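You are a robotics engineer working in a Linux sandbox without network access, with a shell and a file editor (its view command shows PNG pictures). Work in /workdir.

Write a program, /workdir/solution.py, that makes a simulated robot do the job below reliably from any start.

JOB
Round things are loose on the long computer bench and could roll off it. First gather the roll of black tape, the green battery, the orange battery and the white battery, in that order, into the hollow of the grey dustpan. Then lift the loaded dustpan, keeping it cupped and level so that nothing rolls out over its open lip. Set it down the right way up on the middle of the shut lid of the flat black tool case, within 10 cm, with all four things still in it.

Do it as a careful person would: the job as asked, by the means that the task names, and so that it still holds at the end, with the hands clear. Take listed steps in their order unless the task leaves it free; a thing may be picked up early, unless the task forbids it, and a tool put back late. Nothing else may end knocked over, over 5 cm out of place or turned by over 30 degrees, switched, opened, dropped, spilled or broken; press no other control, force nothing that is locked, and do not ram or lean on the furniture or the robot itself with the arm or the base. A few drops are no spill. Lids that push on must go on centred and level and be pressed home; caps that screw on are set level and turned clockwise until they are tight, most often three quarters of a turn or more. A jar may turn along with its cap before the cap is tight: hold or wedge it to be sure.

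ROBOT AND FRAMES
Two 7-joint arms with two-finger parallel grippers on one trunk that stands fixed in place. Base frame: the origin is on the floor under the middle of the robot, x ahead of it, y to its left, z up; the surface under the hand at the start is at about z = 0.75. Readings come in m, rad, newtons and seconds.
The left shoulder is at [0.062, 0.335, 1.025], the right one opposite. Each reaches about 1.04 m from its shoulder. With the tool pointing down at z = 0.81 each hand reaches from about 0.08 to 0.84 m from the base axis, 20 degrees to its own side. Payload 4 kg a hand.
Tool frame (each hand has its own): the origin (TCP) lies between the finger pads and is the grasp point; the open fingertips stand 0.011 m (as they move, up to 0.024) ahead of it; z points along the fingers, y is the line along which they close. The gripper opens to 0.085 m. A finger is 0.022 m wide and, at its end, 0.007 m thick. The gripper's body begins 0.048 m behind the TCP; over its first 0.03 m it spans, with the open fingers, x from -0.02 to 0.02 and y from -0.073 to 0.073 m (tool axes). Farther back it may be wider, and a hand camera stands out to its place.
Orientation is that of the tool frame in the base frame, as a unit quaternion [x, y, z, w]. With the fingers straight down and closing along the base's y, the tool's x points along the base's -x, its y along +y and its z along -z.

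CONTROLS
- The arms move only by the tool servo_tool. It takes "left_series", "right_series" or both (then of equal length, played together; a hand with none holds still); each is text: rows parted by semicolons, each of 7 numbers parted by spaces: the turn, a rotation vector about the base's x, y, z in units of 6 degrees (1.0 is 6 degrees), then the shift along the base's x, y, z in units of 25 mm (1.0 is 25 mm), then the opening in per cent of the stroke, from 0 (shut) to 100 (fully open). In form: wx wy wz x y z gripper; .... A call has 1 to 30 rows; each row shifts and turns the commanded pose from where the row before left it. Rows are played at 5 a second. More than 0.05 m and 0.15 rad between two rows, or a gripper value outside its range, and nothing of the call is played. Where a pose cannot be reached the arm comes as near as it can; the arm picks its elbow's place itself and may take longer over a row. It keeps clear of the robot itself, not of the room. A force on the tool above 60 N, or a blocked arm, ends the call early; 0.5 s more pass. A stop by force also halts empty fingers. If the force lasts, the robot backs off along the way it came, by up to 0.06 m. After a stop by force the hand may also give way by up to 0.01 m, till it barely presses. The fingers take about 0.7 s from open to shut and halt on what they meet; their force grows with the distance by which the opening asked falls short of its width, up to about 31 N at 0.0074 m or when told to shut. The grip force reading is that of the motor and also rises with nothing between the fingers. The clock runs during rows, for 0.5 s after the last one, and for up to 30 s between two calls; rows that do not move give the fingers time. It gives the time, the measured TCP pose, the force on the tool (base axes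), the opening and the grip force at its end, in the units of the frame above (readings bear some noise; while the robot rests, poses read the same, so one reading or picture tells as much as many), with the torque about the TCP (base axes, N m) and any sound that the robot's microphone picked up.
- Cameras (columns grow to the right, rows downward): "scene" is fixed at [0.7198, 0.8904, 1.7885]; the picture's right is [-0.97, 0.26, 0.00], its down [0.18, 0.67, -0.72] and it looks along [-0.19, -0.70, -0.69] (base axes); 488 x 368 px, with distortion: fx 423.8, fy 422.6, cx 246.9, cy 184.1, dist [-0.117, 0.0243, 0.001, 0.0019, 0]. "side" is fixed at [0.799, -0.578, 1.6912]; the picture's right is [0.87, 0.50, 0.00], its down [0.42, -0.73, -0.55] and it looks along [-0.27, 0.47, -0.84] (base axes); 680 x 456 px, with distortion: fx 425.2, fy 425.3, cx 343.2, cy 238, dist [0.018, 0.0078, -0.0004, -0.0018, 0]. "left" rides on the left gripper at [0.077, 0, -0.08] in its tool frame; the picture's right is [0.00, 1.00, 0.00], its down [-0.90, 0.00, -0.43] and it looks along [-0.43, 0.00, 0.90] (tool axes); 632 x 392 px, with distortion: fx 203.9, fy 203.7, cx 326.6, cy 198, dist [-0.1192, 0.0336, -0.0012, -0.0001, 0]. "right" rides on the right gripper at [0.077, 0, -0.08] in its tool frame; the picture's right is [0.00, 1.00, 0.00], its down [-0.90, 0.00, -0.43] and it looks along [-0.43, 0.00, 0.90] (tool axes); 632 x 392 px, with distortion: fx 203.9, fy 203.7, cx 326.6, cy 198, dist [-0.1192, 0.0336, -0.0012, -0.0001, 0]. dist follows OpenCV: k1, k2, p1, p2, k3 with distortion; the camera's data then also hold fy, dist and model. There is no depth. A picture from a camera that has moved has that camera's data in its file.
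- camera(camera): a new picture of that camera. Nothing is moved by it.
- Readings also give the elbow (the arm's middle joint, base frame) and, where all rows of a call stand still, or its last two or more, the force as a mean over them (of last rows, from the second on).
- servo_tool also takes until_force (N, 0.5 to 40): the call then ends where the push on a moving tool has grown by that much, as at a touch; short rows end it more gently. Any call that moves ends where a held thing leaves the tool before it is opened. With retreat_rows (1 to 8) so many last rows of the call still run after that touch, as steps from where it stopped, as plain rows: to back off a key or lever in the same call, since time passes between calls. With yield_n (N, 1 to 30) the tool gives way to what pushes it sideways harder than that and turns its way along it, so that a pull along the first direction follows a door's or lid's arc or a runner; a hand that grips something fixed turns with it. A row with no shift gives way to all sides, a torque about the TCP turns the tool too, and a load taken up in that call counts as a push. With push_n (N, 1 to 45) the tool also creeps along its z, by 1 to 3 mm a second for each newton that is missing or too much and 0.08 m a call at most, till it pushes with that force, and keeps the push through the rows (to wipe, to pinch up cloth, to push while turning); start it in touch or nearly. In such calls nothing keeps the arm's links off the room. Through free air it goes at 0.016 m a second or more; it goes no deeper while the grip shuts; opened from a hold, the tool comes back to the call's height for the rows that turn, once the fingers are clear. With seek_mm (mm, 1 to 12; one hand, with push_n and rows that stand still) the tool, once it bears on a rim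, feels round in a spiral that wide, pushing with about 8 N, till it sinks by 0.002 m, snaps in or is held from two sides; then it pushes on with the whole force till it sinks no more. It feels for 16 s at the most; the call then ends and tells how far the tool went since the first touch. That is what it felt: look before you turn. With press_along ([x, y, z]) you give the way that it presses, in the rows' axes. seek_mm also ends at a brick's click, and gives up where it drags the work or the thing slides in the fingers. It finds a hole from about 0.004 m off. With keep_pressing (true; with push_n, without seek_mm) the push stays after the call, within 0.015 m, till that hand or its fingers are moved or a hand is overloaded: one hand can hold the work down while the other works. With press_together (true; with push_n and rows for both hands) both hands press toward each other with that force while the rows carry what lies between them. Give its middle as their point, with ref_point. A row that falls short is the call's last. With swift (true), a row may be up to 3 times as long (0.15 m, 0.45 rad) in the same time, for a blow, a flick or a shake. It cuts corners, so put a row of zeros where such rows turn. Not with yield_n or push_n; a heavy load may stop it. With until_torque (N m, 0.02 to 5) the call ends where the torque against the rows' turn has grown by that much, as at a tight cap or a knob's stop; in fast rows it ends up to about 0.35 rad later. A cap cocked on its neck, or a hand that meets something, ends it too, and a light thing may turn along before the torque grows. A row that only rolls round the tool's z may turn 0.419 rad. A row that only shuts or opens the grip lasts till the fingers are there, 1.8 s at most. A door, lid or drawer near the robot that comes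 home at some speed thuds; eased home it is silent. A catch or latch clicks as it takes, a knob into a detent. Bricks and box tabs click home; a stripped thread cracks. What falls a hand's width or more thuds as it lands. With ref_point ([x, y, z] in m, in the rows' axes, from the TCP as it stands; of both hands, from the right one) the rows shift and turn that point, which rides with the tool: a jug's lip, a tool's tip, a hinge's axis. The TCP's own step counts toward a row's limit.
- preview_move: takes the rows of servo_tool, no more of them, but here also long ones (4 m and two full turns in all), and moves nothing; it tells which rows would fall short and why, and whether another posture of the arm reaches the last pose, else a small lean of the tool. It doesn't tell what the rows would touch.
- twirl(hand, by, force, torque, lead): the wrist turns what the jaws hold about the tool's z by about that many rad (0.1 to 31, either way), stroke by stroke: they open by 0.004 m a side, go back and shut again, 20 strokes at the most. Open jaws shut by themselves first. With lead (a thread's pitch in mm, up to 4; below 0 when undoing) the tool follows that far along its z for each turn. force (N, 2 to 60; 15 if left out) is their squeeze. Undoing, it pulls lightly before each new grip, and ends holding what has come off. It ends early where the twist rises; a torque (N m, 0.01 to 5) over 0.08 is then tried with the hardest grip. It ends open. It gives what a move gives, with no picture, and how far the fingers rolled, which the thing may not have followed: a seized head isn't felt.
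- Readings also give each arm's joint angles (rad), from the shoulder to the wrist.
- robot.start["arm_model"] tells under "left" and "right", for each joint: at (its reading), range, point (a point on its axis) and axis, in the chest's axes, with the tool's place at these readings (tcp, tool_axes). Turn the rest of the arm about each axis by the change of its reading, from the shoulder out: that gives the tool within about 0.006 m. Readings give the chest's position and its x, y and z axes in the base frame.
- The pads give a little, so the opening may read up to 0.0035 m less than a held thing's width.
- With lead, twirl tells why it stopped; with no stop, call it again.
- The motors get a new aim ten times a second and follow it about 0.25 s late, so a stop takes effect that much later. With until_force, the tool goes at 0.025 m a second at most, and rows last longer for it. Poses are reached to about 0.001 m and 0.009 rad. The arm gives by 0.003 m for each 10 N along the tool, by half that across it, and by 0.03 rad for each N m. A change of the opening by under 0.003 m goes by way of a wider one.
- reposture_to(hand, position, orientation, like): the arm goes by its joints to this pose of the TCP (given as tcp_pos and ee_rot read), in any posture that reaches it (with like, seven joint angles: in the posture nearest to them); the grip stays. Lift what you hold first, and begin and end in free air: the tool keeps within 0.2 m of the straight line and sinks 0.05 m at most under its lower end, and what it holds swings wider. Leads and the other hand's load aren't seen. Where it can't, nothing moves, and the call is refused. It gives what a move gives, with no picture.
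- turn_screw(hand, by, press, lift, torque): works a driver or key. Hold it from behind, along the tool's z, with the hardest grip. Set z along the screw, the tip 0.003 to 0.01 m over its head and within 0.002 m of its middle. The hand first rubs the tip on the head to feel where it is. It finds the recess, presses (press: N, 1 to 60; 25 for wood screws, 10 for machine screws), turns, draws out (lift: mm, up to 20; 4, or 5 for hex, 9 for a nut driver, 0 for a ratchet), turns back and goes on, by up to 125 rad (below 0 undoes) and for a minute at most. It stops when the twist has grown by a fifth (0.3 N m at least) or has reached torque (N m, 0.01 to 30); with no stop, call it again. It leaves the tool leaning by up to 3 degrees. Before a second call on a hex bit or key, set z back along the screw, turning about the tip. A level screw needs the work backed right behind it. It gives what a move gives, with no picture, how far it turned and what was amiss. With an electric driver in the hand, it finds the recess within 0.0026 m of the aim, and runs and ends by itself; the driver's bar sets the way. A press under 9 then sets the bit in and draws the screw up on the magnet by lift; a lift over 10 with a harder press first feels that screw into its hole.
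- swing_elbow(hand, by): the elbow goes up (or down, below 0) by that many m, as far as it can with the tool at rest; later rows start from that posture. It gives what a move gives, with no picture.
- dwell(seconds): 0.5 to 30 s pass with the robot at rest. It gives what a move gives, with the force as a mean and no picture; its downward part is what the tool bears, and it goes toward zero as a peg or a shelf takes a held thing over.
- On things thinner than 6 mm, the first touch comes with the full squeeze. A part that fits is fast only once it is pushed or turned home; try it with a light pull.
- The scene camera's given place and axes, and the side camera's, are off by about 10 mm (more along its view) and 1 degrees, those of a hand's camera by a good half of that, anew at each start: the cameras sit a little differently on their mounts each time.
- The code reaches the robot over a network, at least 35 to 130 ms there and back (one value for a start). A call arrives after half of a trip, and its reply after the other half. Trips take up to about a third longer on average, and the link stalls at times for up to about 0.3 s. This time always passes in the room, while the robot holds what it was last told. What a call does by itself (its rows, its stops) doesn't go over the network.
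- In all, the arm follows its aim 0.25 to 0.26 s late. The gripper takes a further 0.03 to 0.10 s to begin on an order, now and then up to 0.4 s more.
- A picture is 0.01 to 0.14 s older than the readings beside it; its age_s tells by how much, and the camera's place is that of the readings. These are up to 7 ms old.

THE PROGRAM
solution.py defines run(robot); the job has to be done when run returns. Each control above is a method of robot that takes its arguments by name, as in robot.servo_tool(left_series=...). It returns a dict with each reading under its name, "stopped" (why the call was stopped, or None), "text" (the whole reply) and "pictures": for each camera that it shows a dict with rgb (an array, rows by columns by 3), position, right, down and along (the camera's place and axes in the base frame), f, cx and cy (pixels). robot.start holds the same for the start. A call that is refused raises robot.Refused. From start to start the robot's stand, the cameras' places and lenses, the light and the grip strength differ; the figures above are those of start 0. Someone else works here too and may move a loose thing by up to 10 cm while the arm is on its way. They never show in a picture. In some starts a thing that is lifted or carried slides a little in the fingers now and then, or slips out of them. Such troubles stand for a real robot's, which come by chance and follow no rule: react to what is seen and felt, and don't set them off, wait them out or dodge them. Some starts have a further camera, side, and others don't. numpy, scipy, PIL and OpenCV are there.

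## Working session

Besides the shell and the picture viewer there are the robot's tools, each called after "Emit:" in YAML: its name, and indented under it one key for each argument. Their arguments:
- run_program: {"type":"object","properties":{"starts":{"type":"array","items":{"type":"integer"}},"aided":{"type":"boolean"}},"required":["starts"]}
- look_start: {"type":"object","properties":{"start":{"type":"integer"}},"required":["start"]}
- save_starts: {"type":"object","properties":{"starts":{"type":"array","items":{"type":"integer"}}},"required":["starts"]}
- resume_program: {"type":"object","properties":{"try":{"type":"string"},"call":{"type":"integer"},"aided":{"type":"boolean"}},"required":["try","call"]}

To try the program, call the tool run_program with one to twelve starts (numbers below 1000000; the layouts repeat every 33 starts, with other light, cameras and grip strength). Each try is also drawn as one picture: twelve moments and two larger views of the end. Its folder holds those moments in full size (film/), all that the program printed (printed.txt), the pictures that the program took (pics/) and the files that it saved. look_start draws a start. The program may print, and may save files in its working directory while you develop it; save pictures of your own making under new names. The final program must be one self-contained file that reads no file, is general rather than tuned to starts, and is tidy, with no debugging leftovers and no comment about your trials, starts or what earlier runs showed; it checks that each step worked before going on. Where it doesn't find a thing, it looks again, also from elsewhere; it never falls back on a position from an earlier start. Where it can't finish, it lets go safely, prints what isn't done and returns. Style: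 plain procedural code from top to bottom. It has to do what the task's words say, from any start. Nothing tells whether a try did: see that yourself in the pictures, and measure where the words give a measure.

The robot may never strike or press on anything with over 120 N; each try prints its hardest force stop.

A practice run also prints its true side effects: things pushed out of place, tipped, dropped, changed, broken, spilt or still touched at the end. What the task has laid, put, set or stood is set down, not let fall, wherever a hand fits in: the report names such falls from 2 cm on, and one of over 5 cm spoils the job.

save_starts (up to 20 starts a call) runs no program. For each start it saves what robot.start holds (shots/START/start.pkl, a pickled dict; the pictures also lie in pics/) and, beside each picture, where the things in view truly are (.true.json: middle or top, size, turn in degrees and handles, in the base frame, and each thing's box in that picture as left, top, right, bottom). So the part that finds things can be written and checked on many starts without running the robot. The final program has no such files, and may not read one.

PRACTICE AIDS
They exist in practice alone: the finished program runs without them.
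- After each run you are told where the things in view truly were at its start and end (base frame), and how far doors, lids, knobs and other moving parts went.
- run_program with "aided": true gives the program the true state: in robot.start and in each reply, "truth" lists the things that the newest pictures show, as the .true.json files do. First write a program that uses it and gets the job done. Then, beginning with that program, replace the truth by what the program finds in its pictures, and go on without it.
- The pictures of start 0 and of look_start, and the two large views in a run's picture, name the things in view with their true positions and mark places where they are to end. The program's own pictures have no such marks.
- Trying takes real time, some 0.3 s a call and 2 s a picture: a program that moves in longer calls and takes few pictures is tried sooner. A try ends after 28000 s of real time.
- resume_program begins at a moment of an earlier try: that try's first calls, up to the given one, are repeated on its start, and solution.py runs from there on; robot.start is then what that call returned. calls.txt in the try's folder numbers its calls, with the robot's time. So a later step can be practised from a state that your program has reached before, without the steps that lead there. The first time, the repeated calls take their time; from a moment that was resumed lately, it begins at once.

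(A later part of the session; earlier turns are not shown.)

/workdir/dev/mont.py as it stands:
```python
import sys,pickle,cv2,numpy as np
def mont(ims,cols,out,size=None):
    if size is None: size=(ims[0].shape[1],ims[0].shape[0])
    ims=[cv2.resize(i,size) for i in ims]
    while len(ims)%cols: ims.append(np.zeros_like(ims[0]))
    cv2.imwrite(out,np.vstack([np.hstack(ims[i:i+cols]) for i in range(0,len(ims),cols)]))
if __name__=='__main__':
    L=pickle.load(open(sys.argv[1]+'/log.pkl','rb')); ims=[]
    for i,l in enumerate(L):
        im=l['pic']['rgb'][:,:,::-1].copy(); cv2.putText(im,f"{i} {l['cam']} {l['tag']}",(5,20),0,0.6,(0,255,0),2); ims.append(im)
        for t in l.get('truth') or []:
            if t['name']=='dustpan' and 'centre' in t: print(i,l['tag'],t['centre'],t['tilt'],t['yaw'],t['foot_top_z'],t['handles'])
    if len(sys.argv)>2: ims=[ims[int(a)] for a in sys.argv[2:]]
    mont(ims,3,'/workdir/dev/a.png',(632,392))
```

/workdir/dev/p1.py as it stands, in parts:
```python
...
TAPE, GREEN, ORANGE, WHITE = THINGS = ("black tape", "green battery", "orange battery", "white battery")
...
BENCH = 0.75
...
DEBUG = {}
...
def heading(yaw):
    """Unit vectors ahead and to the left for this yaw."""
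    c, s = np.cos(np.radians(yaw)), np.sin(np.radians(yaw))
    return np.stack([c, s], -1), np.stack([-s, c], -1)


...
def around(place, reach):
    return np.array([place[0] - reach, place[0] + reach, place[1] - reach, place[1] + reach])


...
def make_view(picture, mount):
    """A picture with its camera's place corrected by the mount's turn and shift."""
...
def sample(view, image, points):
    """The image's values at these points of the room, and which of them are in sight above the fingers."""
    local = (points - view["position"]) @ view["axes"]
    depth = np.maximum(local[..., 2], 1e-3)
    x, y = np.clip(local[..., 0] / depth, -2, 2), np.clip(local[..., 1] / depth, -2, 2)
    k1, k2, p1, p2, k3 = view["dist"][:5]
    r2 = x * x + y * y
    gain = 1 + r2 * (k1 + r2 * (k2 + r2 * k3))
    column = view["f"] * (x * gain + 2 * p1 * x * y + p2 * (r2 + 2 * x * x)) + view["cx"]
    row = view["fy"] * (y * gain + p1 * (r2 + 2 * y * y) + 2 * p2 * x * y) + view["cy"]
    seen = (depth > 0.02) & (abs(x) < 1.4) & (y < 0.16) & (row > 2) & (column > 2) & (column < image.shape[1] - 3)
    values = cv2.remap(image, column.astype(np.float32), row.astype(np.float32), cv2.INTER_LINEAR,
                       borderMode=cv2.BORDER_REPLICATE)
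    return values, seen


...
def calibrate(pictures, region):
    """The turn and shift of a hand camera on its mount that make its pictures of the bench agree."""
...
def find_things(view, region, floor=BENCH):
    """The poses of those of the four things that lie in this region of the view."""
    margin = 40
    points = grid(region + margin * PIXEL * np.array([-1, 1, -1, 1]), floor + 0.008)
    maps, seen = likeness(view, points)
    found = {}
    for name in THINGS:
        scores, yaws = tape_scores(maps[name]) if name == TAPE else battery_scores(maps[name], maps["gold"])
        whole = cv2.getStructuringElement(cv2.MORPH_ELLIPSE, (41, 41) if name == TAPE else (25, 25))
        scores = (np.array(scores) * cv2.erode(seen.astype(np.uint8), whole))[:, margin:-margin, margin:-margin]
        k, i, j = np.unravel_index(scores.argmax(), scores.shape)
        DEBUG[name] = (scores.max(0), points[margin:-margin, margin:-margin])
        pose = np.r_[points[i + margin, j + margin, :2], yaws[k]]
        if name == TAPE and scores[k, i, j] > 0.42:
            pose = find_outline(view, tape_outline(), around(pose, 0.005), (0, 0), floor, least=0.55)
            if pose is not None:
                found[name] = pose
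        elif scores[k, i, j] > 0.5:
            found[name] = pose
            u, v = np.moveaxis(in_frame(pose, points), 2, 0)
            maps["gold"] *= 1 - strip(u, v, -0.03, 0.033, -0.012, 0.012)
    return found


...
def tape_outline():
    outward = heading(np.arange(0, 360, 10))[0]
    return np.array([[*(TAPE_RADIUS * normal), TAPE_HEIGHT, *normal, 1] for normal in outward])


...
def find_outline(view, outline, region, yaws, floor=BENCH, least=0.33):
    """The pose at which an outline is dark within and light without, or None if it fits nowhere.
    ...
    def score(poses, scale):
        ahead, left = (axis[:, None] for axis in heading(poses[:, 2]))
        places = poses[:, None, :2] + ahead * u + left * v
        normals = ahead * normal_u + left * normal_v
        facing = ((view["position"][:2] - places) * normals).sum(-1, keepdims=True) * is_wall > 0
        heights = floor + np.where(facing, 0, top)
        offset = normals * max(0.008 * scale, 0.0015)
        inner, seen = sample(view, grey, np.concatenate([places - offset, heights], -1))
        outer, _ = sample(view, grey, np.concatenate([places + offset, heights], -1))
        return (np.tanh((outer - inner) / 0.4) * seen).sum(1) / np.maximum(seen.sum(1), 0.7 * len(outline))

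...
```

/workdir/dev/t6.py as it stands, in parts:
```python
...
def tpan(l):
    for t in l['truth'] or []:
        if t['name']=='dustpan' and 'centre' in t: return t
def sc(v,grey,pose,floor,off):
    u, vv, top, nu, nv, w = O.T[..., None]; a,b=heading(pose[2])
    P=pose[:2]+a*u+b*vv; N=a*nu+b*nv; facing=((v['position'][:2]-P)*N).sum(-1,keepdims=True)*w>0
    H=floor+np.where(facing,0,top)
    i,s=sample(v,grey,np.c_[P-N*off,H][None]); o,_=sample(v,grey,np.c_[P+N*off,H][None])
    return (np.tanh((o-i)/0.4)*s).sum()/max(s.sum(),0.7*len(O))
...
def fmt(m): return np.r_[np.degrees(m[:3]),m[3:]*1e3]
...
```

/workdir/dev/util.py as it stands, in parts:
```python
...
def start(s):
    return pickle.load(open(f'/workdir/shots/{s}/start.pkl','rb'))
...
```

```bash
cd /workdir && cat dev/build.sh; sh dev/build.sh; echo rc $?; cat > dev/t9.py <<'EOF'
import sys,pickle,time; sys.path.insert(0,'dev')
from t6 import *
R={}
for run in sys.argv[1:]:
    L=pickle.load(open(f'runs/{run}/log.pkl','rb'))
    t=[tpan(l) for l in L if tpan(l)][0]; pan0=np.r_[t['centre'][0]-0.046,t['centre'][1],0.5]
    for hand in ('left','right'):
        P=[l for l in L if l['cam']==hand]
        m0=calibrate([l['pic'] for l in P if l['tag'][0]=='B'],(0.34,0.72,-0.4,0.35))
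        V=[]
        for l in P:
            if l['tag'][0]=='A' and hand=='left': continue
            v=make_view(l['pic'],np.zeros(6)); V.append((v,cv2.GaussianBlur(v['log'][...,:2].mean(2),(0,0),0.7)))
        S=np.array([0.005]*3+[0.003]*3)
        def f(x,off):
            m=x[:6]*S; Rm=Rotation.from_rotvec(m[:3]).as_matrix(); p=pan0+x[6:]*[0.001,0.001,0.3]
            return -np.mean([sc({**v,'position':v['position']+v['axes']@m[3:],'axes':v['axes']@Rm},g,p,BENCH,off) for v,g in V])+0.001*(x[6:]**2).sum()
        x=np.r_[m0/S,0,0,0]; a=-f(x,0.0012)
        for off in (0.003,0.0012):
            x=minimize(f,x,args=(off,),method='Powell',options=dict(xtol=0.02,ftol=1e-4)).x
        m=x[:6]*S; R[run,hand]=m
        print(run,hand,'calB',fmt(m0),'ref',fmt(m),'diff',fmt(m0-m),'pan',x[6:]*[1,1,0.3],round(a,2),round(-f(x,0.0012),2),flush=True)
        pickle.dump(R,open(f'dev/ref_{sys.argv[1]}.pkl','wb'))
EOF
(python3 dev/t9.py 006_start1 006_start4 006_start10 > dev/o1.txt 2>&1 &  python3 dev/t9.py 006_start8 006_start11 006_start15 > dev/o2.txt 2>&1; wait); cat dev/o1.txt dev/o2.txt
```

```text
cd /workdir; cat dev/p1.py dev/p2.py dev/hook.py > solution.py; python3 -c "import ast;ast.parse(open('solution.py').read())"; python3 -m pyflakes solution.py 2>/dev/null
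rc 1
006_start1 left calB [-0.45 -0.29  0.79  4.24 -1.53  0.06] ref [-0.22 -0.12  0.51  3.16  0.06 -0.39] diff [-0.23 -0.18  0.28  1.08 -1.59  0.46] pan [0.66 0.59 0.25] 0.38 0.44
006_start1 right calB [-0.16 -0.55  0.35 -5.74 -0.78  2.3 ] ref [-0.17 -0.19 -0.17 -7.47 -0.1  -0.56] diff [ 0.01 -0.36  0.52  1.72 -0.68  2.86] pan [ 0.08 -0.84  0.1 ] 0.4 0.55
006_start4 left calB [-0.32 -0.68 -0.21 -1.18  7.91  0.41] ref [-0.19 -0.72 -0.26 -1.03  9.28 -1.46] diff [-0.13  0.04  0.05 -0.15 -1.37  1.87] pan [1.07 0.44 0.25] 0.39 0.44
006_start4 right calB [ 0.73 -0.16  0.37 -0.09  3.31  7.12] ref [ 0.61 -0.03  0.08 -0.67  3.92  4.01] diff [ 0.12 -0.13  0.29  0.57 -0.6   3.12] pan [1.07 0.77 0.14] 0.4 0.52
006_start10 left calB [-0.1   0.2   0.52  1.71 -2.2   8.82] ref [ 0.08  0.23  0.52  0.99 -0.97  7.85] diff [-0.18 -0.03  0.    0.72 -1.23  0.97] pan [0.64 0.04 0.23] 0.42 0.44
006_start10 right calB [0.03 0.33 0.48 1.36 0.35 9.21] ref [ 0.08  0.53  0.27  0.32 -0.42 12.89] diff [-0.05 -0.21  0.21  1.04  0.77 -3.68] pan [-0.76 -0.26  0.04] 0.45 0.57
006_start8 left calB [-0.01  0.25  0.54 -1.49  4.41 -4.36] ref [ 0.19  0.36  0.32 -2.07  5.89 -6.58] diff [-0.2  -0.11  0.23  0.58 -1.48  2.21] pan [2.37 0.36 0.25] 0.33 0.41
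006_start8 right calB [-0.48 -0.11  0.68 -1.62  2.4   6.87] ref [-0.43 -0.08  0.66 -2.03  3.14  5.95] diff [-0.05 -0.03  0.02  0.42 -0.74  0.91] pan [ 2.5  -0.09 -0.03] 0.34 0.49
006_start11 left calB [-0.09 -0.42  0.12 -1.36 -9.38 -3.73] ref [ 0.08 -0.16 -0.15 -3.03 -7.88 -5.66] diff [-0.17 -0.26  0.27  1.67 -1.51  1.93] pan [ 0.93 -0.06  0.18] 0.32 0.4
006_start11 right calB [ 0.04  0.15  0.37 -2.41  2.11 11.21] ref [-0.03  0.33  0.02 -3.17  1.96 10.67] diff [ 0.07 -0.18  0.34  0.76  0.15  0.53] pan [-0.15 -1.01 -0.11] 0.45 0.49
006_start15 left calB [-0.07  0.84 -0.3  -3.22 -4.33  6.23] ref [ 0.21  0.86 -0.34 -3.76 -1.34  0.99] diff [-0.29 -0.03  0.05  0.55 -2.99  5.24] pan [ 1.78 -0.62  0.07] 0.23 0.37
006_start15 right calB [ 0.21  0.14 -0.08  1.3   0.53  5.34] ref [ 0.17  0.2  -0.07  0.51  0.62  4.05] diff [ 0.04 -0.06 -0.    0.79 -0.09  1.28] pan [-0.08 -0.11  0.18] 0.41 0.43
```

```bash
cd /workdir && cat > dev/t10.py <<'EOF'
import sys,pickle,time; sys.path.insert(0,'dev')
from t6 import *
REF={**pickle.load(open('dev/ref_006_start1.pkl','rb')),**pickle.load(open('dev/ref_006_start8.pkl','rb'))}
hand=sys.argv[1]
LL={run:{l['tag']:l['pic'] for l in pickle.load(open(f'runs/{run}/log.pkl','rb')) if l['cam']==hand} for run,h in REF if h==hand}
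region={'left':(0.34,0.72,-0.25,0.7),'right':(0.34,0.72,-0.55,0.35)}[hand]
for sub in sys.argv[2:]:
    E=[];t0=time.time()
    for run,P in LL.items():
        E.append(fmt(calibrate([P[k] for k in sub.split(',')],region)-REF[run,hand]))
    E=np.array(E); print(hand,sub,'mean',E.mean(0),'sd',E.std(0),'max',abs(E).max(0),round((time.time()-t0)/6,1),flush=True)
EOF
S="A0,B0,A3,B4,A7,B6 A0,B1,A2,B5,A8,B7 A0,B0,A7,B7,A6,B6 A1,B0,A4,B3,A6,B7 A0,B0,A9,B9,A5,B5 A0,B0,A1,B2,A3,B5,A8,B7"
(python3 dev/t10.py left $S > dev/o1.txt 2>&1 &  python3 dev/t10.py right $S > dev/o2.txt 2>&1; wait); cat dev/o1.txt dev/o2.txt
```

```text
left A0,B0,A3,B4,A7,B6 mean [-0.16 -0.06 -0.05  0.87 -0.83 -0.64] sd [0.08 0.05 0.03 0.44 0.62 0.68] max [0.26 0.12 0.11 1.29 1.98 1.77] 0.7
left A0,B1,A2,B5,A8,B7 mean [-0.2  -0.04 -0.01  0.73 -0.85 -0.91] sd [0.11 0.05 0.1  0.39 0.86 0.35] max [0.4  0.09 0.17 1.19 2.61 1.28] 0.8
left A0,B0,A7,B7,A6,B6 mean [-0.17 -0.04 -0.03  0.71 -0.9  -0.59] sd [0.06 0.05 0.02 0.37 0.48 0.44] max [0.25 0.11 0.06 1.14 1.8  1.28] 0.9
left A1,B0,A4,B3,A6,B7 mean [-0.2  -0.03 -0.06  0.61 -1.22 -0.18] sd [0.05 0.06 0.03 0.44 0.47 0.56] max [0.31 0.13 0.1  1.28 2.17 1.08] 0.6
left A0,B0,A9,B9,A5,B5 mean [-0.22 -0.02 -0.03  0.6  -0.93 -0.9 ] sd [0.1  0.02 0.05 0.28 0.82 0.31] max [0.43 0.06 0.1  0.96 2.62 1.33] 0.5
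left A0,B0,A1,B2,A3,B5,A8,B7 mean [-0.2  -0.03 -0.03  0.7  -1.04 -0.53] sd [0.08 0.05 0.06 0.49 0.75 0.67] max [0.37 0.12 0.13 1.29 2.58 1.71] 1.1
right A0,B0,A3,B4,A7,B6 mean [-0.   -0.13  0.03  1.12 -0.28  0.87] sd [0.06 0.05 0.1  0.22 0.38 1.7 ] max [0.13 0.21 0.15 1.4  1.03 4.38] 0.7
right A0,B1,A2,B5,A8,B7 mean [ 0.   -0.07 -0.02  0.79 -0.42  1.69] sd [0.12 0.06 0.07 0.26 0.47 1.51] max [0.21 0.14 0.17 1.13 1.03 4.63] 0.7
right A0,B0,A7,B7,A6,B6 mean [-0.02 -0.13  0.01  1.2  -0.6   1.2 ] sd [0.06 0.05 0.11 0.2  0.57 1.38] max [0.15 0.22 0.19 1.49 1.46 3.62] 1.0
right A1,B0,A4,B3,A6,B7 mean [-0.07 -0.14  0.05  1.   -0.68 -0.35] sd [0.06 0.07 0.09 0.31 0.47 0.68] max [0.15 0.24 0.23 1.5  1.19 1.21] 0.6
right A0,B0,A9,B9,A5,B5 mean [-0.17 -0.    0.02  0.23 -1.65  1.17] sd [0.06 0.07 0.06 0.39 1.1  1.94] max [0.25 0.11 0.09 0.88 3.44 3.73] 0.5
right A0,B0,A1,B2,A3,B5,A8,B7 mean [-0.06 -0.12  0.06  0.91 -0.75  0.8 ] sd [0.07 0.04 0.06 0.15 0.83 1.13] max [0.15 0.2  0.15 1.12 1.92 3.04] 1.3
```

```bash
cd /workdir && python3 dev/mont.py runs/005_start9 9 10 12 13 16 22 >/dev/null
```

```text
(no output)
```

View /workdir/dev/a.png

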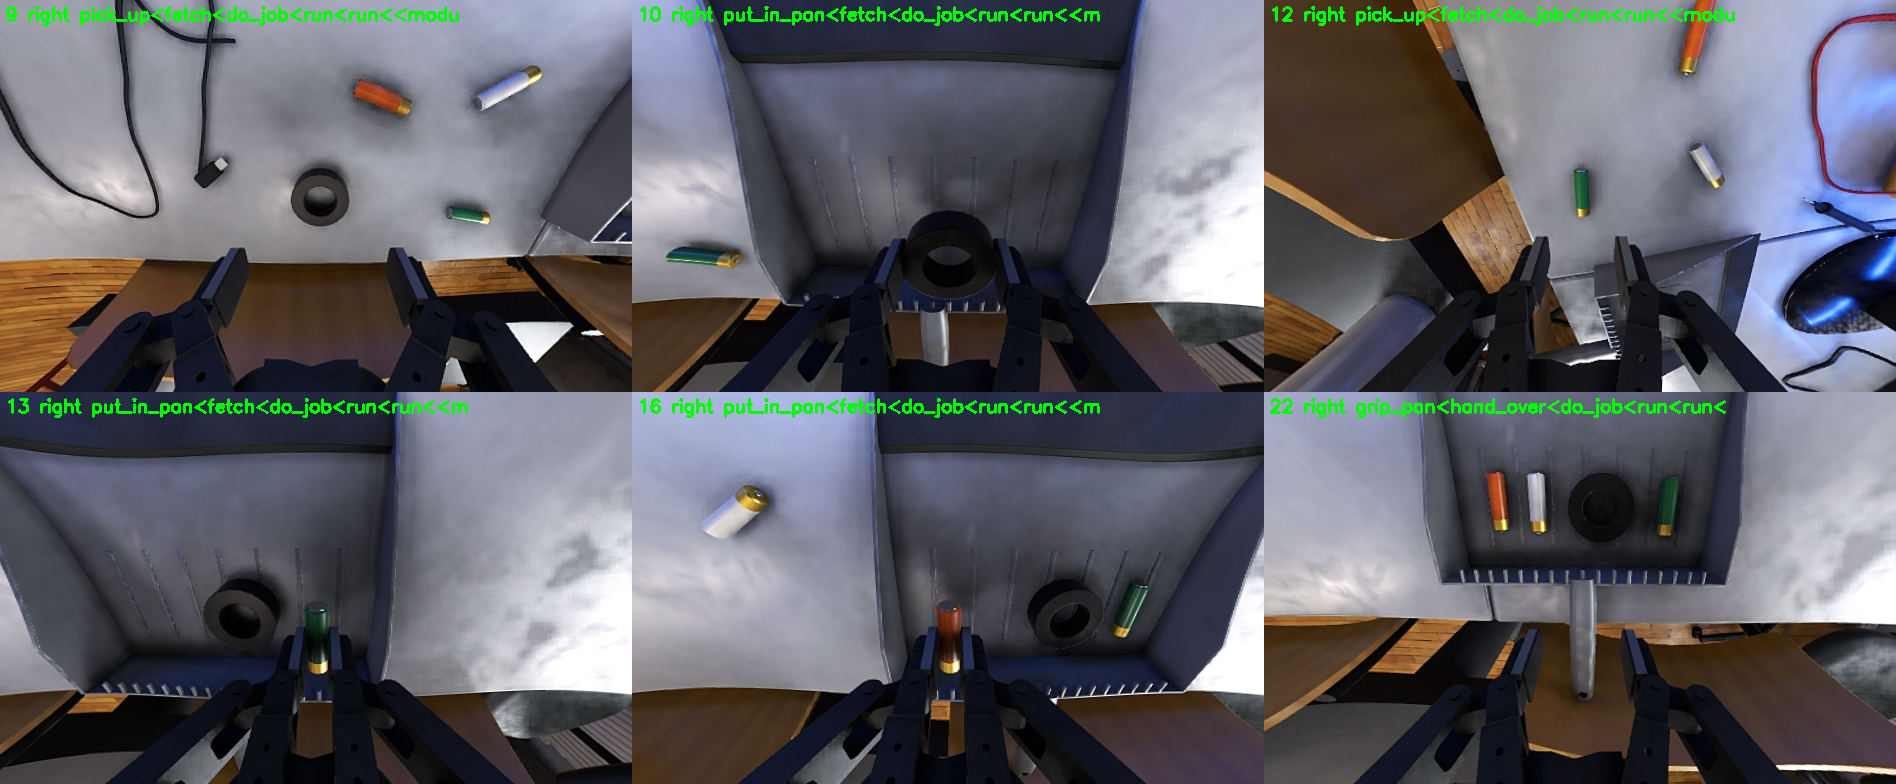

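```bash
cd /workdir && python3 - <<'EOF'
s=open('dev/p1.py').read()
s=s.replace('''    seen = (depth > 0.02) & (abs(x) < 1.4) & (y < 0.16) & (row > 2) & (column > 2) & (column < image.shape[1] - 3)
''','''    past_fingers = y < np.where(abs(x) > 0.62, 0.52, 0.16)
    seen = (depth > 0.02) & past_fingers & (row > 2) & (column > 2) & (column < image.shape[1] - 3)
''')
s=s.replace('''are in sight above the fingers."""''','''are in sight."""''')
s=s.replace('''        if name == TAPE and scores[k, i, j] > 0.42:
            pose = find_outline(view, tape_outline(), around(pose, 0.005), (0, 0), floor, least=0.55)
            if pose is not None:
                found[name] = pose
''','''        if name == TAPE and scores[k, i, j] > 0.45:
            found[name] = find_outline(view, tape_outline(), around(pose, 0.005), (0, 0), floor, least=-1)
''')
s=s.replace("np.maximum(seen.sum(1), 0.7 * len(outline))","np.maximum(seen.sum(1), 0.55 * len(outline))")
open('dev/p1.py','w').write(s)
EOF
cat dev/t5.py; cat > dev/t11.py <<'EOF'
# pan outline: true score vs best false score, on logs
import sys,pickle,time; sys.path.insert(0,'dev')
import p1
from t6 import *
TM=pickle.load(open('dev/true_mounts.pkl','rb')); rng=np.random.default_rng(0)
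for run in sys.argv[1:]:
    L=pickle.load(open(f'runs/{run}/log.pkl','rb')); done=set()
    for i,l in enumerate(L):
        t=tpan(l); hand=l['cam']
        if t is None or t['tilt'] or not l['tag'].startswith(('overview','put_in','grip_pan','inspect')) or (run,hand) not in TM: continue
        if l['tag'].startswith('grip') and l['state'][hand+'_grip_width']<0.03: continue
        key=tuple(np.round(l['pic']['position'],2))
        if key in done: continue
        done.add(key)
        m=TM[run,hand]+rng.normal(size=6)*[0.002,0.002,0.002,0.001,0.001,0.002]
        v=make_view(l['pic'],m); p=np.r_[t['centre'][:2]-heading(t['yaw'])[0]*0.046,t['yaw']+0.5]; fl=t['foot_top_z'][0]
        q=find_outline(v,O,around(p+rng.uniform(-.1,.1,3),0.11),(-22,22),fl,least=-1); a=DEBUG['outline']; F=[]
        for reg in ((p[0]-.11,p[0]+.11,p[1]+.04,p[1]+.13),(p[0]-.11,p[0]+.11,p[1]-.13,p[1]-.04),(p[0]+.04,p[0]+.13,p[1]-.02,p[1]+.02),(p[0]-.13,p[0]-.04,p[1]-.02,p[1]+.02)):
            f=find_outline(v,O,reg,(-22,22),fl,least=-1); F.append(DEBUG['outline'])
        print(run,i,hand,l['tag'][:8],((q-p)*[1e3,1e3,1]).round(1),round(a,2),'false',np.array(F),flush=True)
EOF
(python3 dev/t11.py 005_start9 005_start2 > dev/o1.txt 2>&1 &  python3 dev/t11.py 005_start15 005_start7 > dev/o2.txt 2>&1; wait); cat dev/o1.txt dev/o2.txt
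```

```text
import sys,pickle,time; sys.path.insert(0,'dev')
from p1 import *
np.set_printoptions(precision=3,suppress=True,linewidth=200)
runs=['003_start0','004_start1','004_start3','004_start4','004_start5','004_start6']
N=dict(zip(THINGS,['insulating tape','green cell','orange cell','white cell']))
for run in runs:
    L=pickle.load(open(f'runs/{run}/cal.pkl','rb'))
    for i,l in enumerate(L):
        if not(i==7 or l['tag'] in('pan',) or l['tag'].startswith('over i')): continue
        v=make_view(l['pic'],l['mount']); T={t['name']:t for t in l['truth'] if 'centre' in t}
        if i<8: reg=(0.345,0.70,-0.6,0.3); fl=0.75
        elif l['tag'].startswith('over'): reg=around(l['state']['right_tcp_pos'],0.12); fl=0.75
        else:
            c=T['dustpan']['centre']; reg=(c[0]-0.03,c[0]+0.12,c[1]-0.11,c[1]+0.11); fl=T['dustpan']['foot_top_z'][0]+0.003
        t0=time.time(); F=find_things(v,np.array(reg),fl)
        out=f'{run[-6:]} {i:2} {l["tag"][:8]:8}'
        for n in N:
            if N[n] not in T or l['tag'].startswith('over') and N[n] not in l['tag']: continue
            S,P=DEBUG[n]; c=T[N[n]]['centre'][:2]
            d=np.linalg.norm(P[...,:2]-c,axis=2); far=np.where(d>0.035,S,-1); k=np.unravel_index(far.argmax(),far.shape)
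            out+=f' | {n[:1]} {S[d<0.012].max() if (d<0.012).any() else -1:.2f} {far.max():.2f}'+(f' {P[k][:2]}' if far.max()>0.3 else '')+(f' e{((F[n][:2]-c)*1e3).round()}' if n in F else '')
        print(round(DEBUG['outline'],2),out[:75],f'{time.time()-t0:.1f}s',f'edge {find_bench_edge([make_view(x["pic"],x["mount"]) for x in L[1:8:2]]):.3f}' if i==7 else '',flush=True)
005_start9 8 right overview [-0.6  0.9 -1.1] 0.71 false [0.41 0.45 0.16 0.19]
005_start9 10 right put_in_p [ 0.4  0.7 -0.4] 0.67 false [0.31 0.32 0.27 0.17]
005_start9 13 right put_in_p [-0.3 -2.1 -0.2] 0.6 false [0.28 0.35 0.2  0.15]
005_start9 16 right put_in_p [-0.4 -0.2  0.2] 0.61 false [0.28 0.3  0.19 0.18]
005_start9 19 right put_in_p [-2.3  0.8 -0.4] 0.73 false [0.32 0.28 0.21 0.21]
005_start9 21 right grip_pan [-0.9 -2.2 -0.6] 0.79 false [0.46 0.41 0.22 0.2 ]
005_start9 22 right grip_pan [ 0.3 -0.6 -1.1] 0.68 false [0.21 0.26 0.19 0.2 ]
005_start9 39 left grip_pan [-2.  -1.7 -0.6] 0.8 false [0.46 0.45 0.15 0.17]
005_start9 40 left grip_pan [-0.1  2.3 -0.6] 0.75 false [0.44 0.43 0.19 0.16]
005_start9 55 left inspect_ [-1.7  2.4 -0.4] 0.85 false [0.49 0.51 0.32 0.26]
005_start2 8 right overview [-0.4  1.7 -0.2] 0.7 false [0.41 0.41 0.15 0.12]
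005_start2 10 right put_in_p [-0.7  0.6 -0.4] 0.75 false [0.27 0.27 0.17 0.18]
005_start2 13 right put_in_p [-0.4  0.4 -0.4] 0.83 false [0.38 0.43 0.19 0.14]
005_start2 16 right put_in_p [-1.7 -1.5 -0.3] 0.63 false [0.41 0.38 0.17 0.13]
005_start2 19 right put_in_p [0.6 0.7 0.2] 0.81 false [0.32 0.39 0.23 0.19]
005_start2 22 left grip_pan [-0.9  0.8 -0.5] 0.8 false [0.44 0.47 0.13 0.18]
005_start2 23 left grip_pan [-0.7  0.4 -0.2] 0.76 false [0.38 0.43 0.2  0.17]
005_start2 39 left inspect_ [ 1.5 -0.  -0.4] 0.78 false [0.45 0.42 0.33 0.17]
005_start15 8 right overview [ 0.1 -0.  -0.4] 0.7 false [0.4  0.44 0.14 0.14]
005_start15 10 right put_in_p [ 1.3 -1.1  0.2] 0.66 false [0.31 0.27 0.24 0.16]
005_start15 13 right put_in_p [ 0.3 -2.7  0. ] 0.67 false [0.32 0.39 0.2  0.15]
005_start15 16 right put_in_p [-0.4 -0.2  0.2] 0.54 false [0.38 0.28 0.17 0.15]
005_start15 17 right overview [-0.5  1.   0. ] 0.72 false [0.45 0.46 0.16 0.18]
005_start15 19 right put_in_p [-2.1 -3.8 -0.2] 0.78 false [0.34 0.39 0.18 0.18]
005_start15 21 right grip_pan [ 0.3 -1.2 -0.5] 0.72 false [0.32 0.21 0.24 0.17]
005_start15 22 right grip_pan [-2.3 -2.   0.3] 0.7 false [0.3  0.28 0.17 0.24]
005_start15 27 right grip_pan [0.5 1.1 0. ] 0.73 false [0.25 0.33 0.19 0.17]
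005_start7 8 right overview [-0.4  4.3 -0.2] 0.83 false [0.47 0.47 0.15 0.14]
005_start7 10 right put_in_p [-1.4  0.7 -0.4] 0.8 false [0.29 0.29 0.19 0.17]
005_start7 13 right put_in_p [ 0.3 -0.5 -0.2] 0.67 false [0.31 0.35 0.21 0.15]
005_start7 16 right put_in_p [-1.4  1.  -0.3] 0.56 false [0.31 0.29 0.21 0.16]
005_start7 19 right put_in_p [-0.8 -0.9 -0.4] 0.69 false [0.29 0.3  0.2  0.23]
005_start7 22 left grip_pan [-0.5  0.5  0.2] 0.82 false [0.45 0.48 0.14 0.19]
005_start7 23 left grip_pan [-0.9  1.4  0. ] 0.79 false [0.4  0.39 0.22 0.15]
005_start7 39 left inspect_ [-0.4  0.4 -0.3] 0.8 false [0.46 0.46 0.36 0.19]
```

```bash
cd /workdir && python3 - <<'EOF'
import sys,pickle; sys.path.insert(0,'dev')
from mont import *
L=pickle.load(open('runs/005_start9/log.pkl','rb'))
ims=[L[i]['pic']['rgb'][:,:,::-1] for i in (38,48,55)]
s=cv2.imread('start0/pics/000_scene.png'); ims.append(s)
mont(ims,2,'dev/a.png',(948,588))
EOF
ls runs/005_start9/film
```

```text
00_0s.png
01_20s.png
02_44s.png
03_56s.png
04_82s.png
05_101s.png
06_129s.png
07_161s.png
08_197s.png
09_219s.png
10_259s.png
11_301s.png
```

View /workdir/dev/a.png

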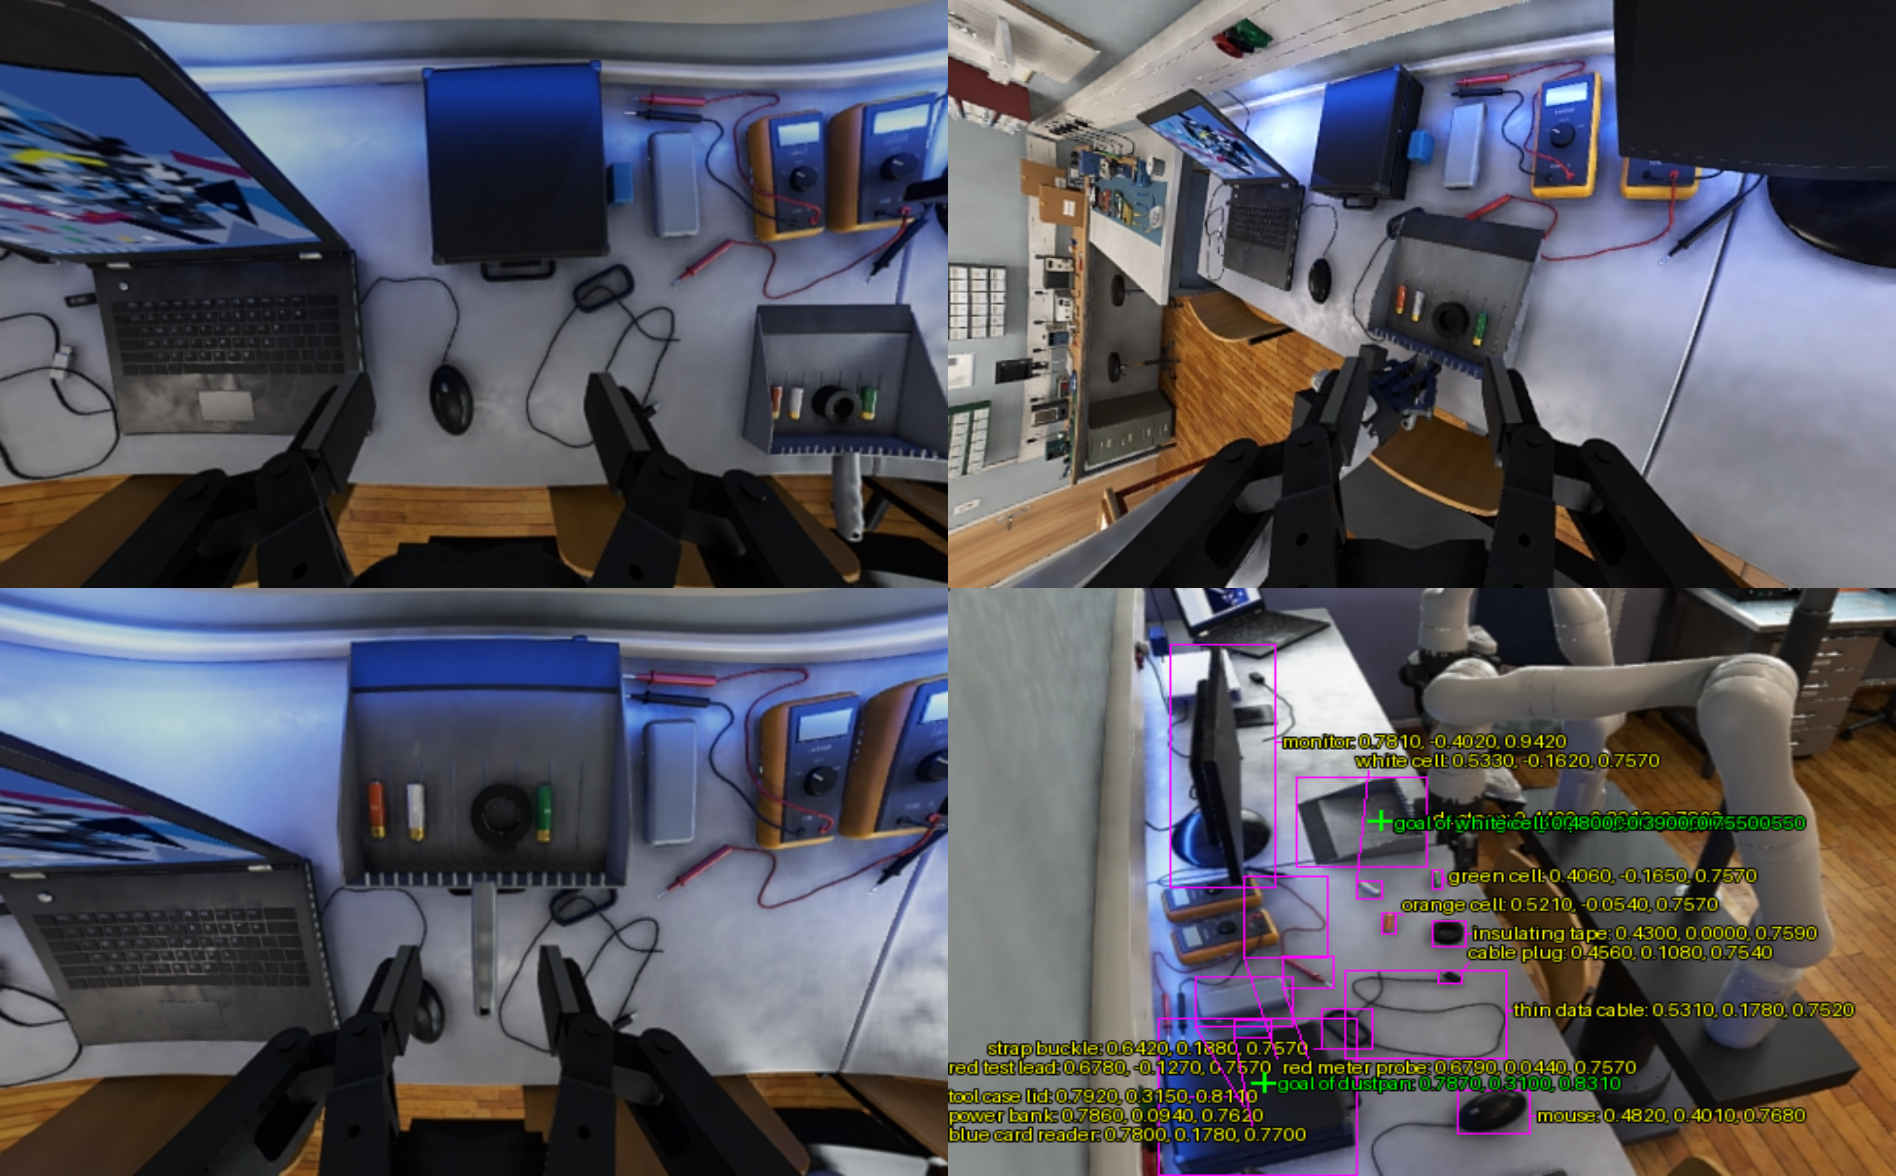

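```bash
cd /workdir && cat > dev/t12.py <<'EOF'
import sys,pickle,json; sys.path.insert(0,'dev')
from p1 import *
from mont import mont
L=pickle.load(open('runs/005_start9/log.pkl','rb')); TM=pickle.load(open('dev/true_mounts.pkl','rb'))
S=pickle.load(open('shots/9/start.pkl','rb'))
V=[make_view(L[i]['pic'],TM['005_start9',L[i]['cam']]) for i in (38,48,55,53)]+[make_view(S['pictures'][c],np.zeros(6)) for c in S['pictures'] if c in('scene','side')]
x,z=np.meshgrid(np.arange(0.84,1.04,0.0004),np.arange(1.02,0.74,-0.0004)); ims=[]
for v in V:
    acc=0
    for y in np.arange(0.44,0.50,0.005) if v['position'][1]<0.8 else np.arange(0.05,0.15,0.01):
        P=np.stack([x,np.full_like(x,y),z],-1)
        if v['f']>300:
            l=(P-v['position'])@v['axes']; a,b=l[...,0]/l[...,2],l[...,1]/l[...,2]; r2=a*a+b*b; g=1+v['dist'][0]*r2+v['dist'][1]*r2*r2
            im=cv2.remap(v['log'],(v['f']*a*g+v['cx']).astype(np.float32),(v['fy']*b*g+v['cy']).astype(np.float32),1)
        else: im,s=sample(v,v['log'],P); im=im*s[...,None]
        acc=acc+im
    ims.append(acc.mean(2)/12)
E=[np.clip(np.hypot(*np.gradient(cv2.GaussianBlur(i,(0,0),1.5)))*12000,0,255) for i in ims]
outs=[np.dstack([E[0],E[1],E[2]]),np.dstack([E[0],E[1],E[4]]),np.dstack([E[0],E[1],E[-1]])]
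for o in outs:
    for xx in np.arange(0.86,1.04,0.02): cv2.putText(o,f'{xx:.2f}',(int((xx-0.84)/0.0004)-15,690),0,0.4,(255,255,255)); o[670:680,int((xx-0.84)/0.0004)]=255
    for zz in np.arange(0.76,1.02,0.02): cv2.putText(o,f'{zz:.2f}',(0,int((1.02-zz)/0.0004)+4),0,0.4,(255,255,255))
cv2.imwrite('dev/a.png',np.hstack(outs).astype(np.uint8)); print([v['position'].round(2) for v in V])
EOF
python3 dev/t12.py
```

```text
[array([0.67, 0.35, 1.17]), array([ 0.6 , -0.19,  1.21]), array([0.75, 0.31, 1.12]), array([0.72, 0.31, 1.01]), array([ 0.79, -0.75,  1.54]), array([ 0.51, -1.06,  2.33])]
```

View /workdir/dev/a.png

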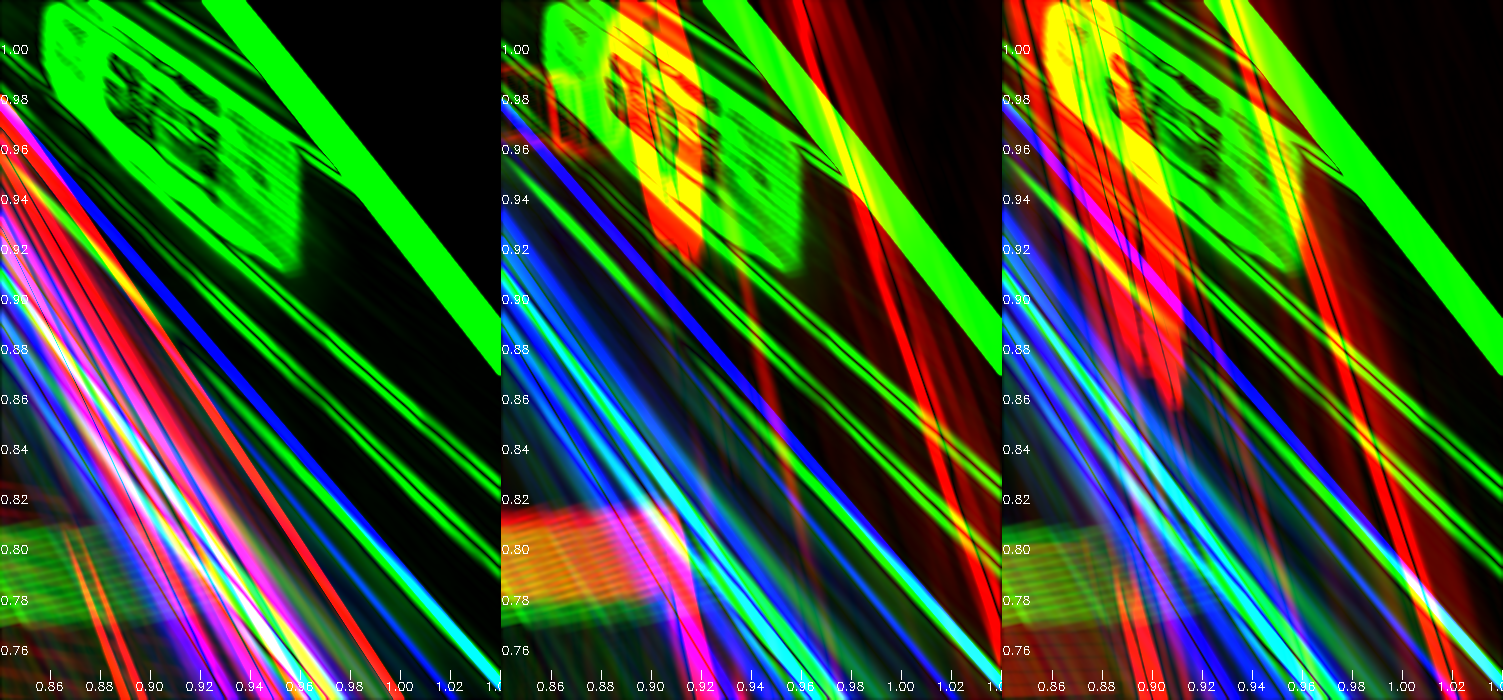

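```bash
cd /workdir && tail -22 runs/005_start7/calls.txt | cut -c1-150; tail -16 runs/005_start7/log.txt | cut -c1-220; cat > solution.py <<'EOF'
def run(robot):
    def go(x, z, n, **kw):
        r = robot.servo_tool(left_series="; ".join([f"0 0 0 {x/n/0.025:.4f} 0 {z/n/0.025:.4f} 0"] * n), **kw)
        print(r["left_tcp_pos"], r["left_force"], r["left_moment"], (r["stopped"] or "")[:80])
        return r
    p = robot.start["left_tcp_pos"]; print(p)
    r = go(0.06, 0, 24, until_force=3)
    r = go(p[0] - r["left_tcp_pos"][0], 0, 6)
    r = go(0, -0.028, 6)
    r = go(0.06, 0, 24, until_force=3)
    r = go(p[0] - r["left_tcp_pos"][0], 0, 6)
EOF
```

```text
121 233.1 s servo_tool
122 233.2 s camera
123 238.4 s servo_tool
124 238.6 s camera
125 240.5 s servo_tool
126 240.6 s camera
127 243.0 s servo_tool
128 243.1 s camera
129 245.7 s servo_tool
130 245.8 s camera
131 248.2 s servo_tool
132 248.3 s camera
133 251.4 s servo_tool
134 251.5 s camera
135 252.9 s servo_tool
136 253.0 s camera
137 255.5 s servo_tool
138 257.5 s servo_tool
139 258.7 s servo_tool
140 263.7 s servo_tool
141 265.1 s servo_tool
142 265.2 s camera
  hold [ 0.1 -0.   0.1] 0.8 tilt 2.8
251 l carry_pan [ 0.665  0.41   0.902  0.    23.042  0.   ] True e [ 0.5 -0.2  0.7 -0.2 -0.1  0.3] F [-0.6, 0.3, -4.4] M [-0.02, 0.34, 0.01] w 0.0216  
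PIC 37 left track_hold<track_hold<carry_pan<de pan [0.729, 0.41, 0.898] 0.0 tilt 3 [0.857, 0.939]
  hold [-0.  -0.   0.1] 0.78 tilt 3.0
253 l carry_pan [ 0.667  0.41   0.883  0.    19.982  0.   ] True e [-0.6 -0.8  0.7  0.   0.1 -0.1] F [0.0, -0.3, -3.7] M [0.04, 0.33, 0.0] w 0.0216  
PIC 38 left track_hold<track_hold<carry_pan<se pan [0.73, 0.409, 0.875] 0.0 tilt 0 [0.843, 0.907]
  hold [-0.  -0.1  0.3] 0.76 tilt -0.2
256 l set_pan_down [ 0.667  0.41   0.853  0.    20.202  0.   ] False e [ 0.1  0.9 14.8  0.   0.3 -0.1] F [0.1, 0.3, -2.3] M [0.12, 0.33, 0.03] w 0.0216 STOP stopped in row 7 (left hand): the force on the tool changed by 
  fingers 0.05 0.0496 0.2 [-0.4, -0.6, -0.3] 
259 l release_pan [ 0.631  0.412  0.938  0.021 19.923 -0.12 ] True e [-0.9 -1.3 -0.8 -0.   0.1  0.1] F [-0.4, 0.4, -1.0] M [0.01, 0.02, 0.02] w 0.0496  
264 r inspect_case [ 0.42 -0.66  1.08  0.    0.    0.  ] True e [-0.2  0.5  0.3  0.1  0.1  0.2] F [-0.6, -0.4, -0.9] M [0.03, 0.05, -0.01] w 0.0242  
265 l inspect_case [ 0.684  0.41   1.028  0.    12.     0.   ] True e [-0.6  1.   0.9 -0.3 -0.1  0. ] F [0.2, 0.0, 0.7] M [-0.01, -0.01, -0.03] w 0.0502  
PIC 39 left inspect_case<do_job<run<run<<modul pan [0.731, 0.412, 0.86] 0.0 tilt 0 [0.828, 0.892]
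  outline pan [0.687 0.412 0.15 ] 0.82 e [2.  0.2 0.2]
  things black 0.84 [ 0.746  0.399 -3.2  ] e[-0.  1.] | green 0.80 [  0.747   0.331 180.   ] e[-0.  0.] | orang 0.81 [  0.747   0.484 180.   ] e[-0.  1.] | white 0.89 [  0.745   0.462 186.   ] e[-1.  2.] |
real 510
```

Emit:
resume_program:
  try: "005_start7"
  call: 133
  aided: true

```text
start 7: the program ran to its end; ended at 268 s after 5 calls; force stops 0; side effects: dustpan is still touched; picture: runs/007_start7/film.png
truly, at the start (base frame, m): insulating tape middle [0.43, 0.1, 0.759], turned -90.0 degrees; dustpan top [0.48, -0.291, 0.755], turned 0.0 degrees; green cell middle [0.406, -0.065, 0.757], turned -10.0 degrees; orange cell middle [0.521, 0.046, 0.757], turned -20.0 degrees; white cell middle [0.533, -0.062, 0.757], turned 30.0 degrees; dustpan middle [0.442, -0.291, 0.782], turned 0.0 degrees; tool case lid middle [0.792, 0.415, 0.811], turned to -0.0 degrees (shut 0.0, open 100.0); cable plug middle [0.457, 0.208, 0.754], turned -55.0 degrees; monitor middle [0.781, -0.302, 0.942], turned -95.0 degrees; thin data cable middle [0.531, 0.278, 0.752]; red meter probe middle [0.679, 0.144, 0.757], turned 125.0 degrees; strap buckle middle [0.642, 0.288, 0.757], turned -66.0 degrees
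truly, at the end (base frame, m): insulating tape middle [0.746, 0.397, 0.852], turned -89.0 degrees; dustpan top [0.769, 0.411, 0.845], turned 0.0 degrees; green cell middle [0.747, 0.33, 0.849], turned -83.0 degrees; orange cell middle [0.747, 0.481, 0.85], turned -49.0 degrees; white cell middle [0.746, 0.459, 0.85], turned -87.0 degrees; dustpan middle [0.73, 0.411, 0.87], turned 0.0 degrees; tool case lid middle [0.792, 0.415, 0.811], turned to -0.0 degrees (shut 0.0, open 100.0); black tool case middle [0.779, 0.414, 0.771], turned -87.0 degrees; strap buckle middle [0.642, 0.288, 0.757], turned -66.0 degrees; mouse cord middle [0.623, 0.539, 0.753]; blue card reader middle [0.78, 0.278, 0.77], turned -87.0 degrees; thin data cable middle [0.531, 0.278, 0.752]; mouse middle [0.482, 0.501, 0.768], turned -78.0 degrees; power bank middle [0.786, 0.193, 0.762], turned -85.0 degrees; red meter probe middle [0.679, 0.144, 0.757], turned 125.0 degrees; cable plug middle [0.457, 0.208, 0.754], turned -55.0 degrees
truly, parts that move: tool case lid turns from 0 (shut) to 100 (open) degrees: -0 at the start, -0 to -0 on the way, -0 at the end; far yellow multimeter dial dial turns from 0 (shut) to 120 (open) degrees: 0 at the start, 0 to 0 on the way, 0 at the end; near yellow multimeter dial dial turns from 0 (shut) to 120 (open) degrees: 0 at the start, 0 to 0 on the way, 0 at the end
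[0.6652, 0.41, 0.9026]
[0.7134, 0.4108, 0.9021] [-1.2, -1.6, -4.0] [0.03, 0.33, 0.07] stopped in row 22 (left hand): the force on the tool changed by as much as was a
[0.6654, 0.4113, 0.9019] [-0.7, -0.4, -3.3] [0.0, 0.33, -0.05] 
[0.6652, 0.4091, 0.8735] [0.0, 0.8, -3.4] [0.01, 0.31, 0.01] 
[0.7134, 0.4107, 0.8735] [-0.5, -0.3, -3.2] [-0.01, 0.37, 0.03] stopped in row 22 (left hand): the force on the tool changed by as much as was a
[0.6662, 0.4108, 0.8744] [-0.1, -0.3, -3.5] [-0.02, 0.34, 0.0]
```

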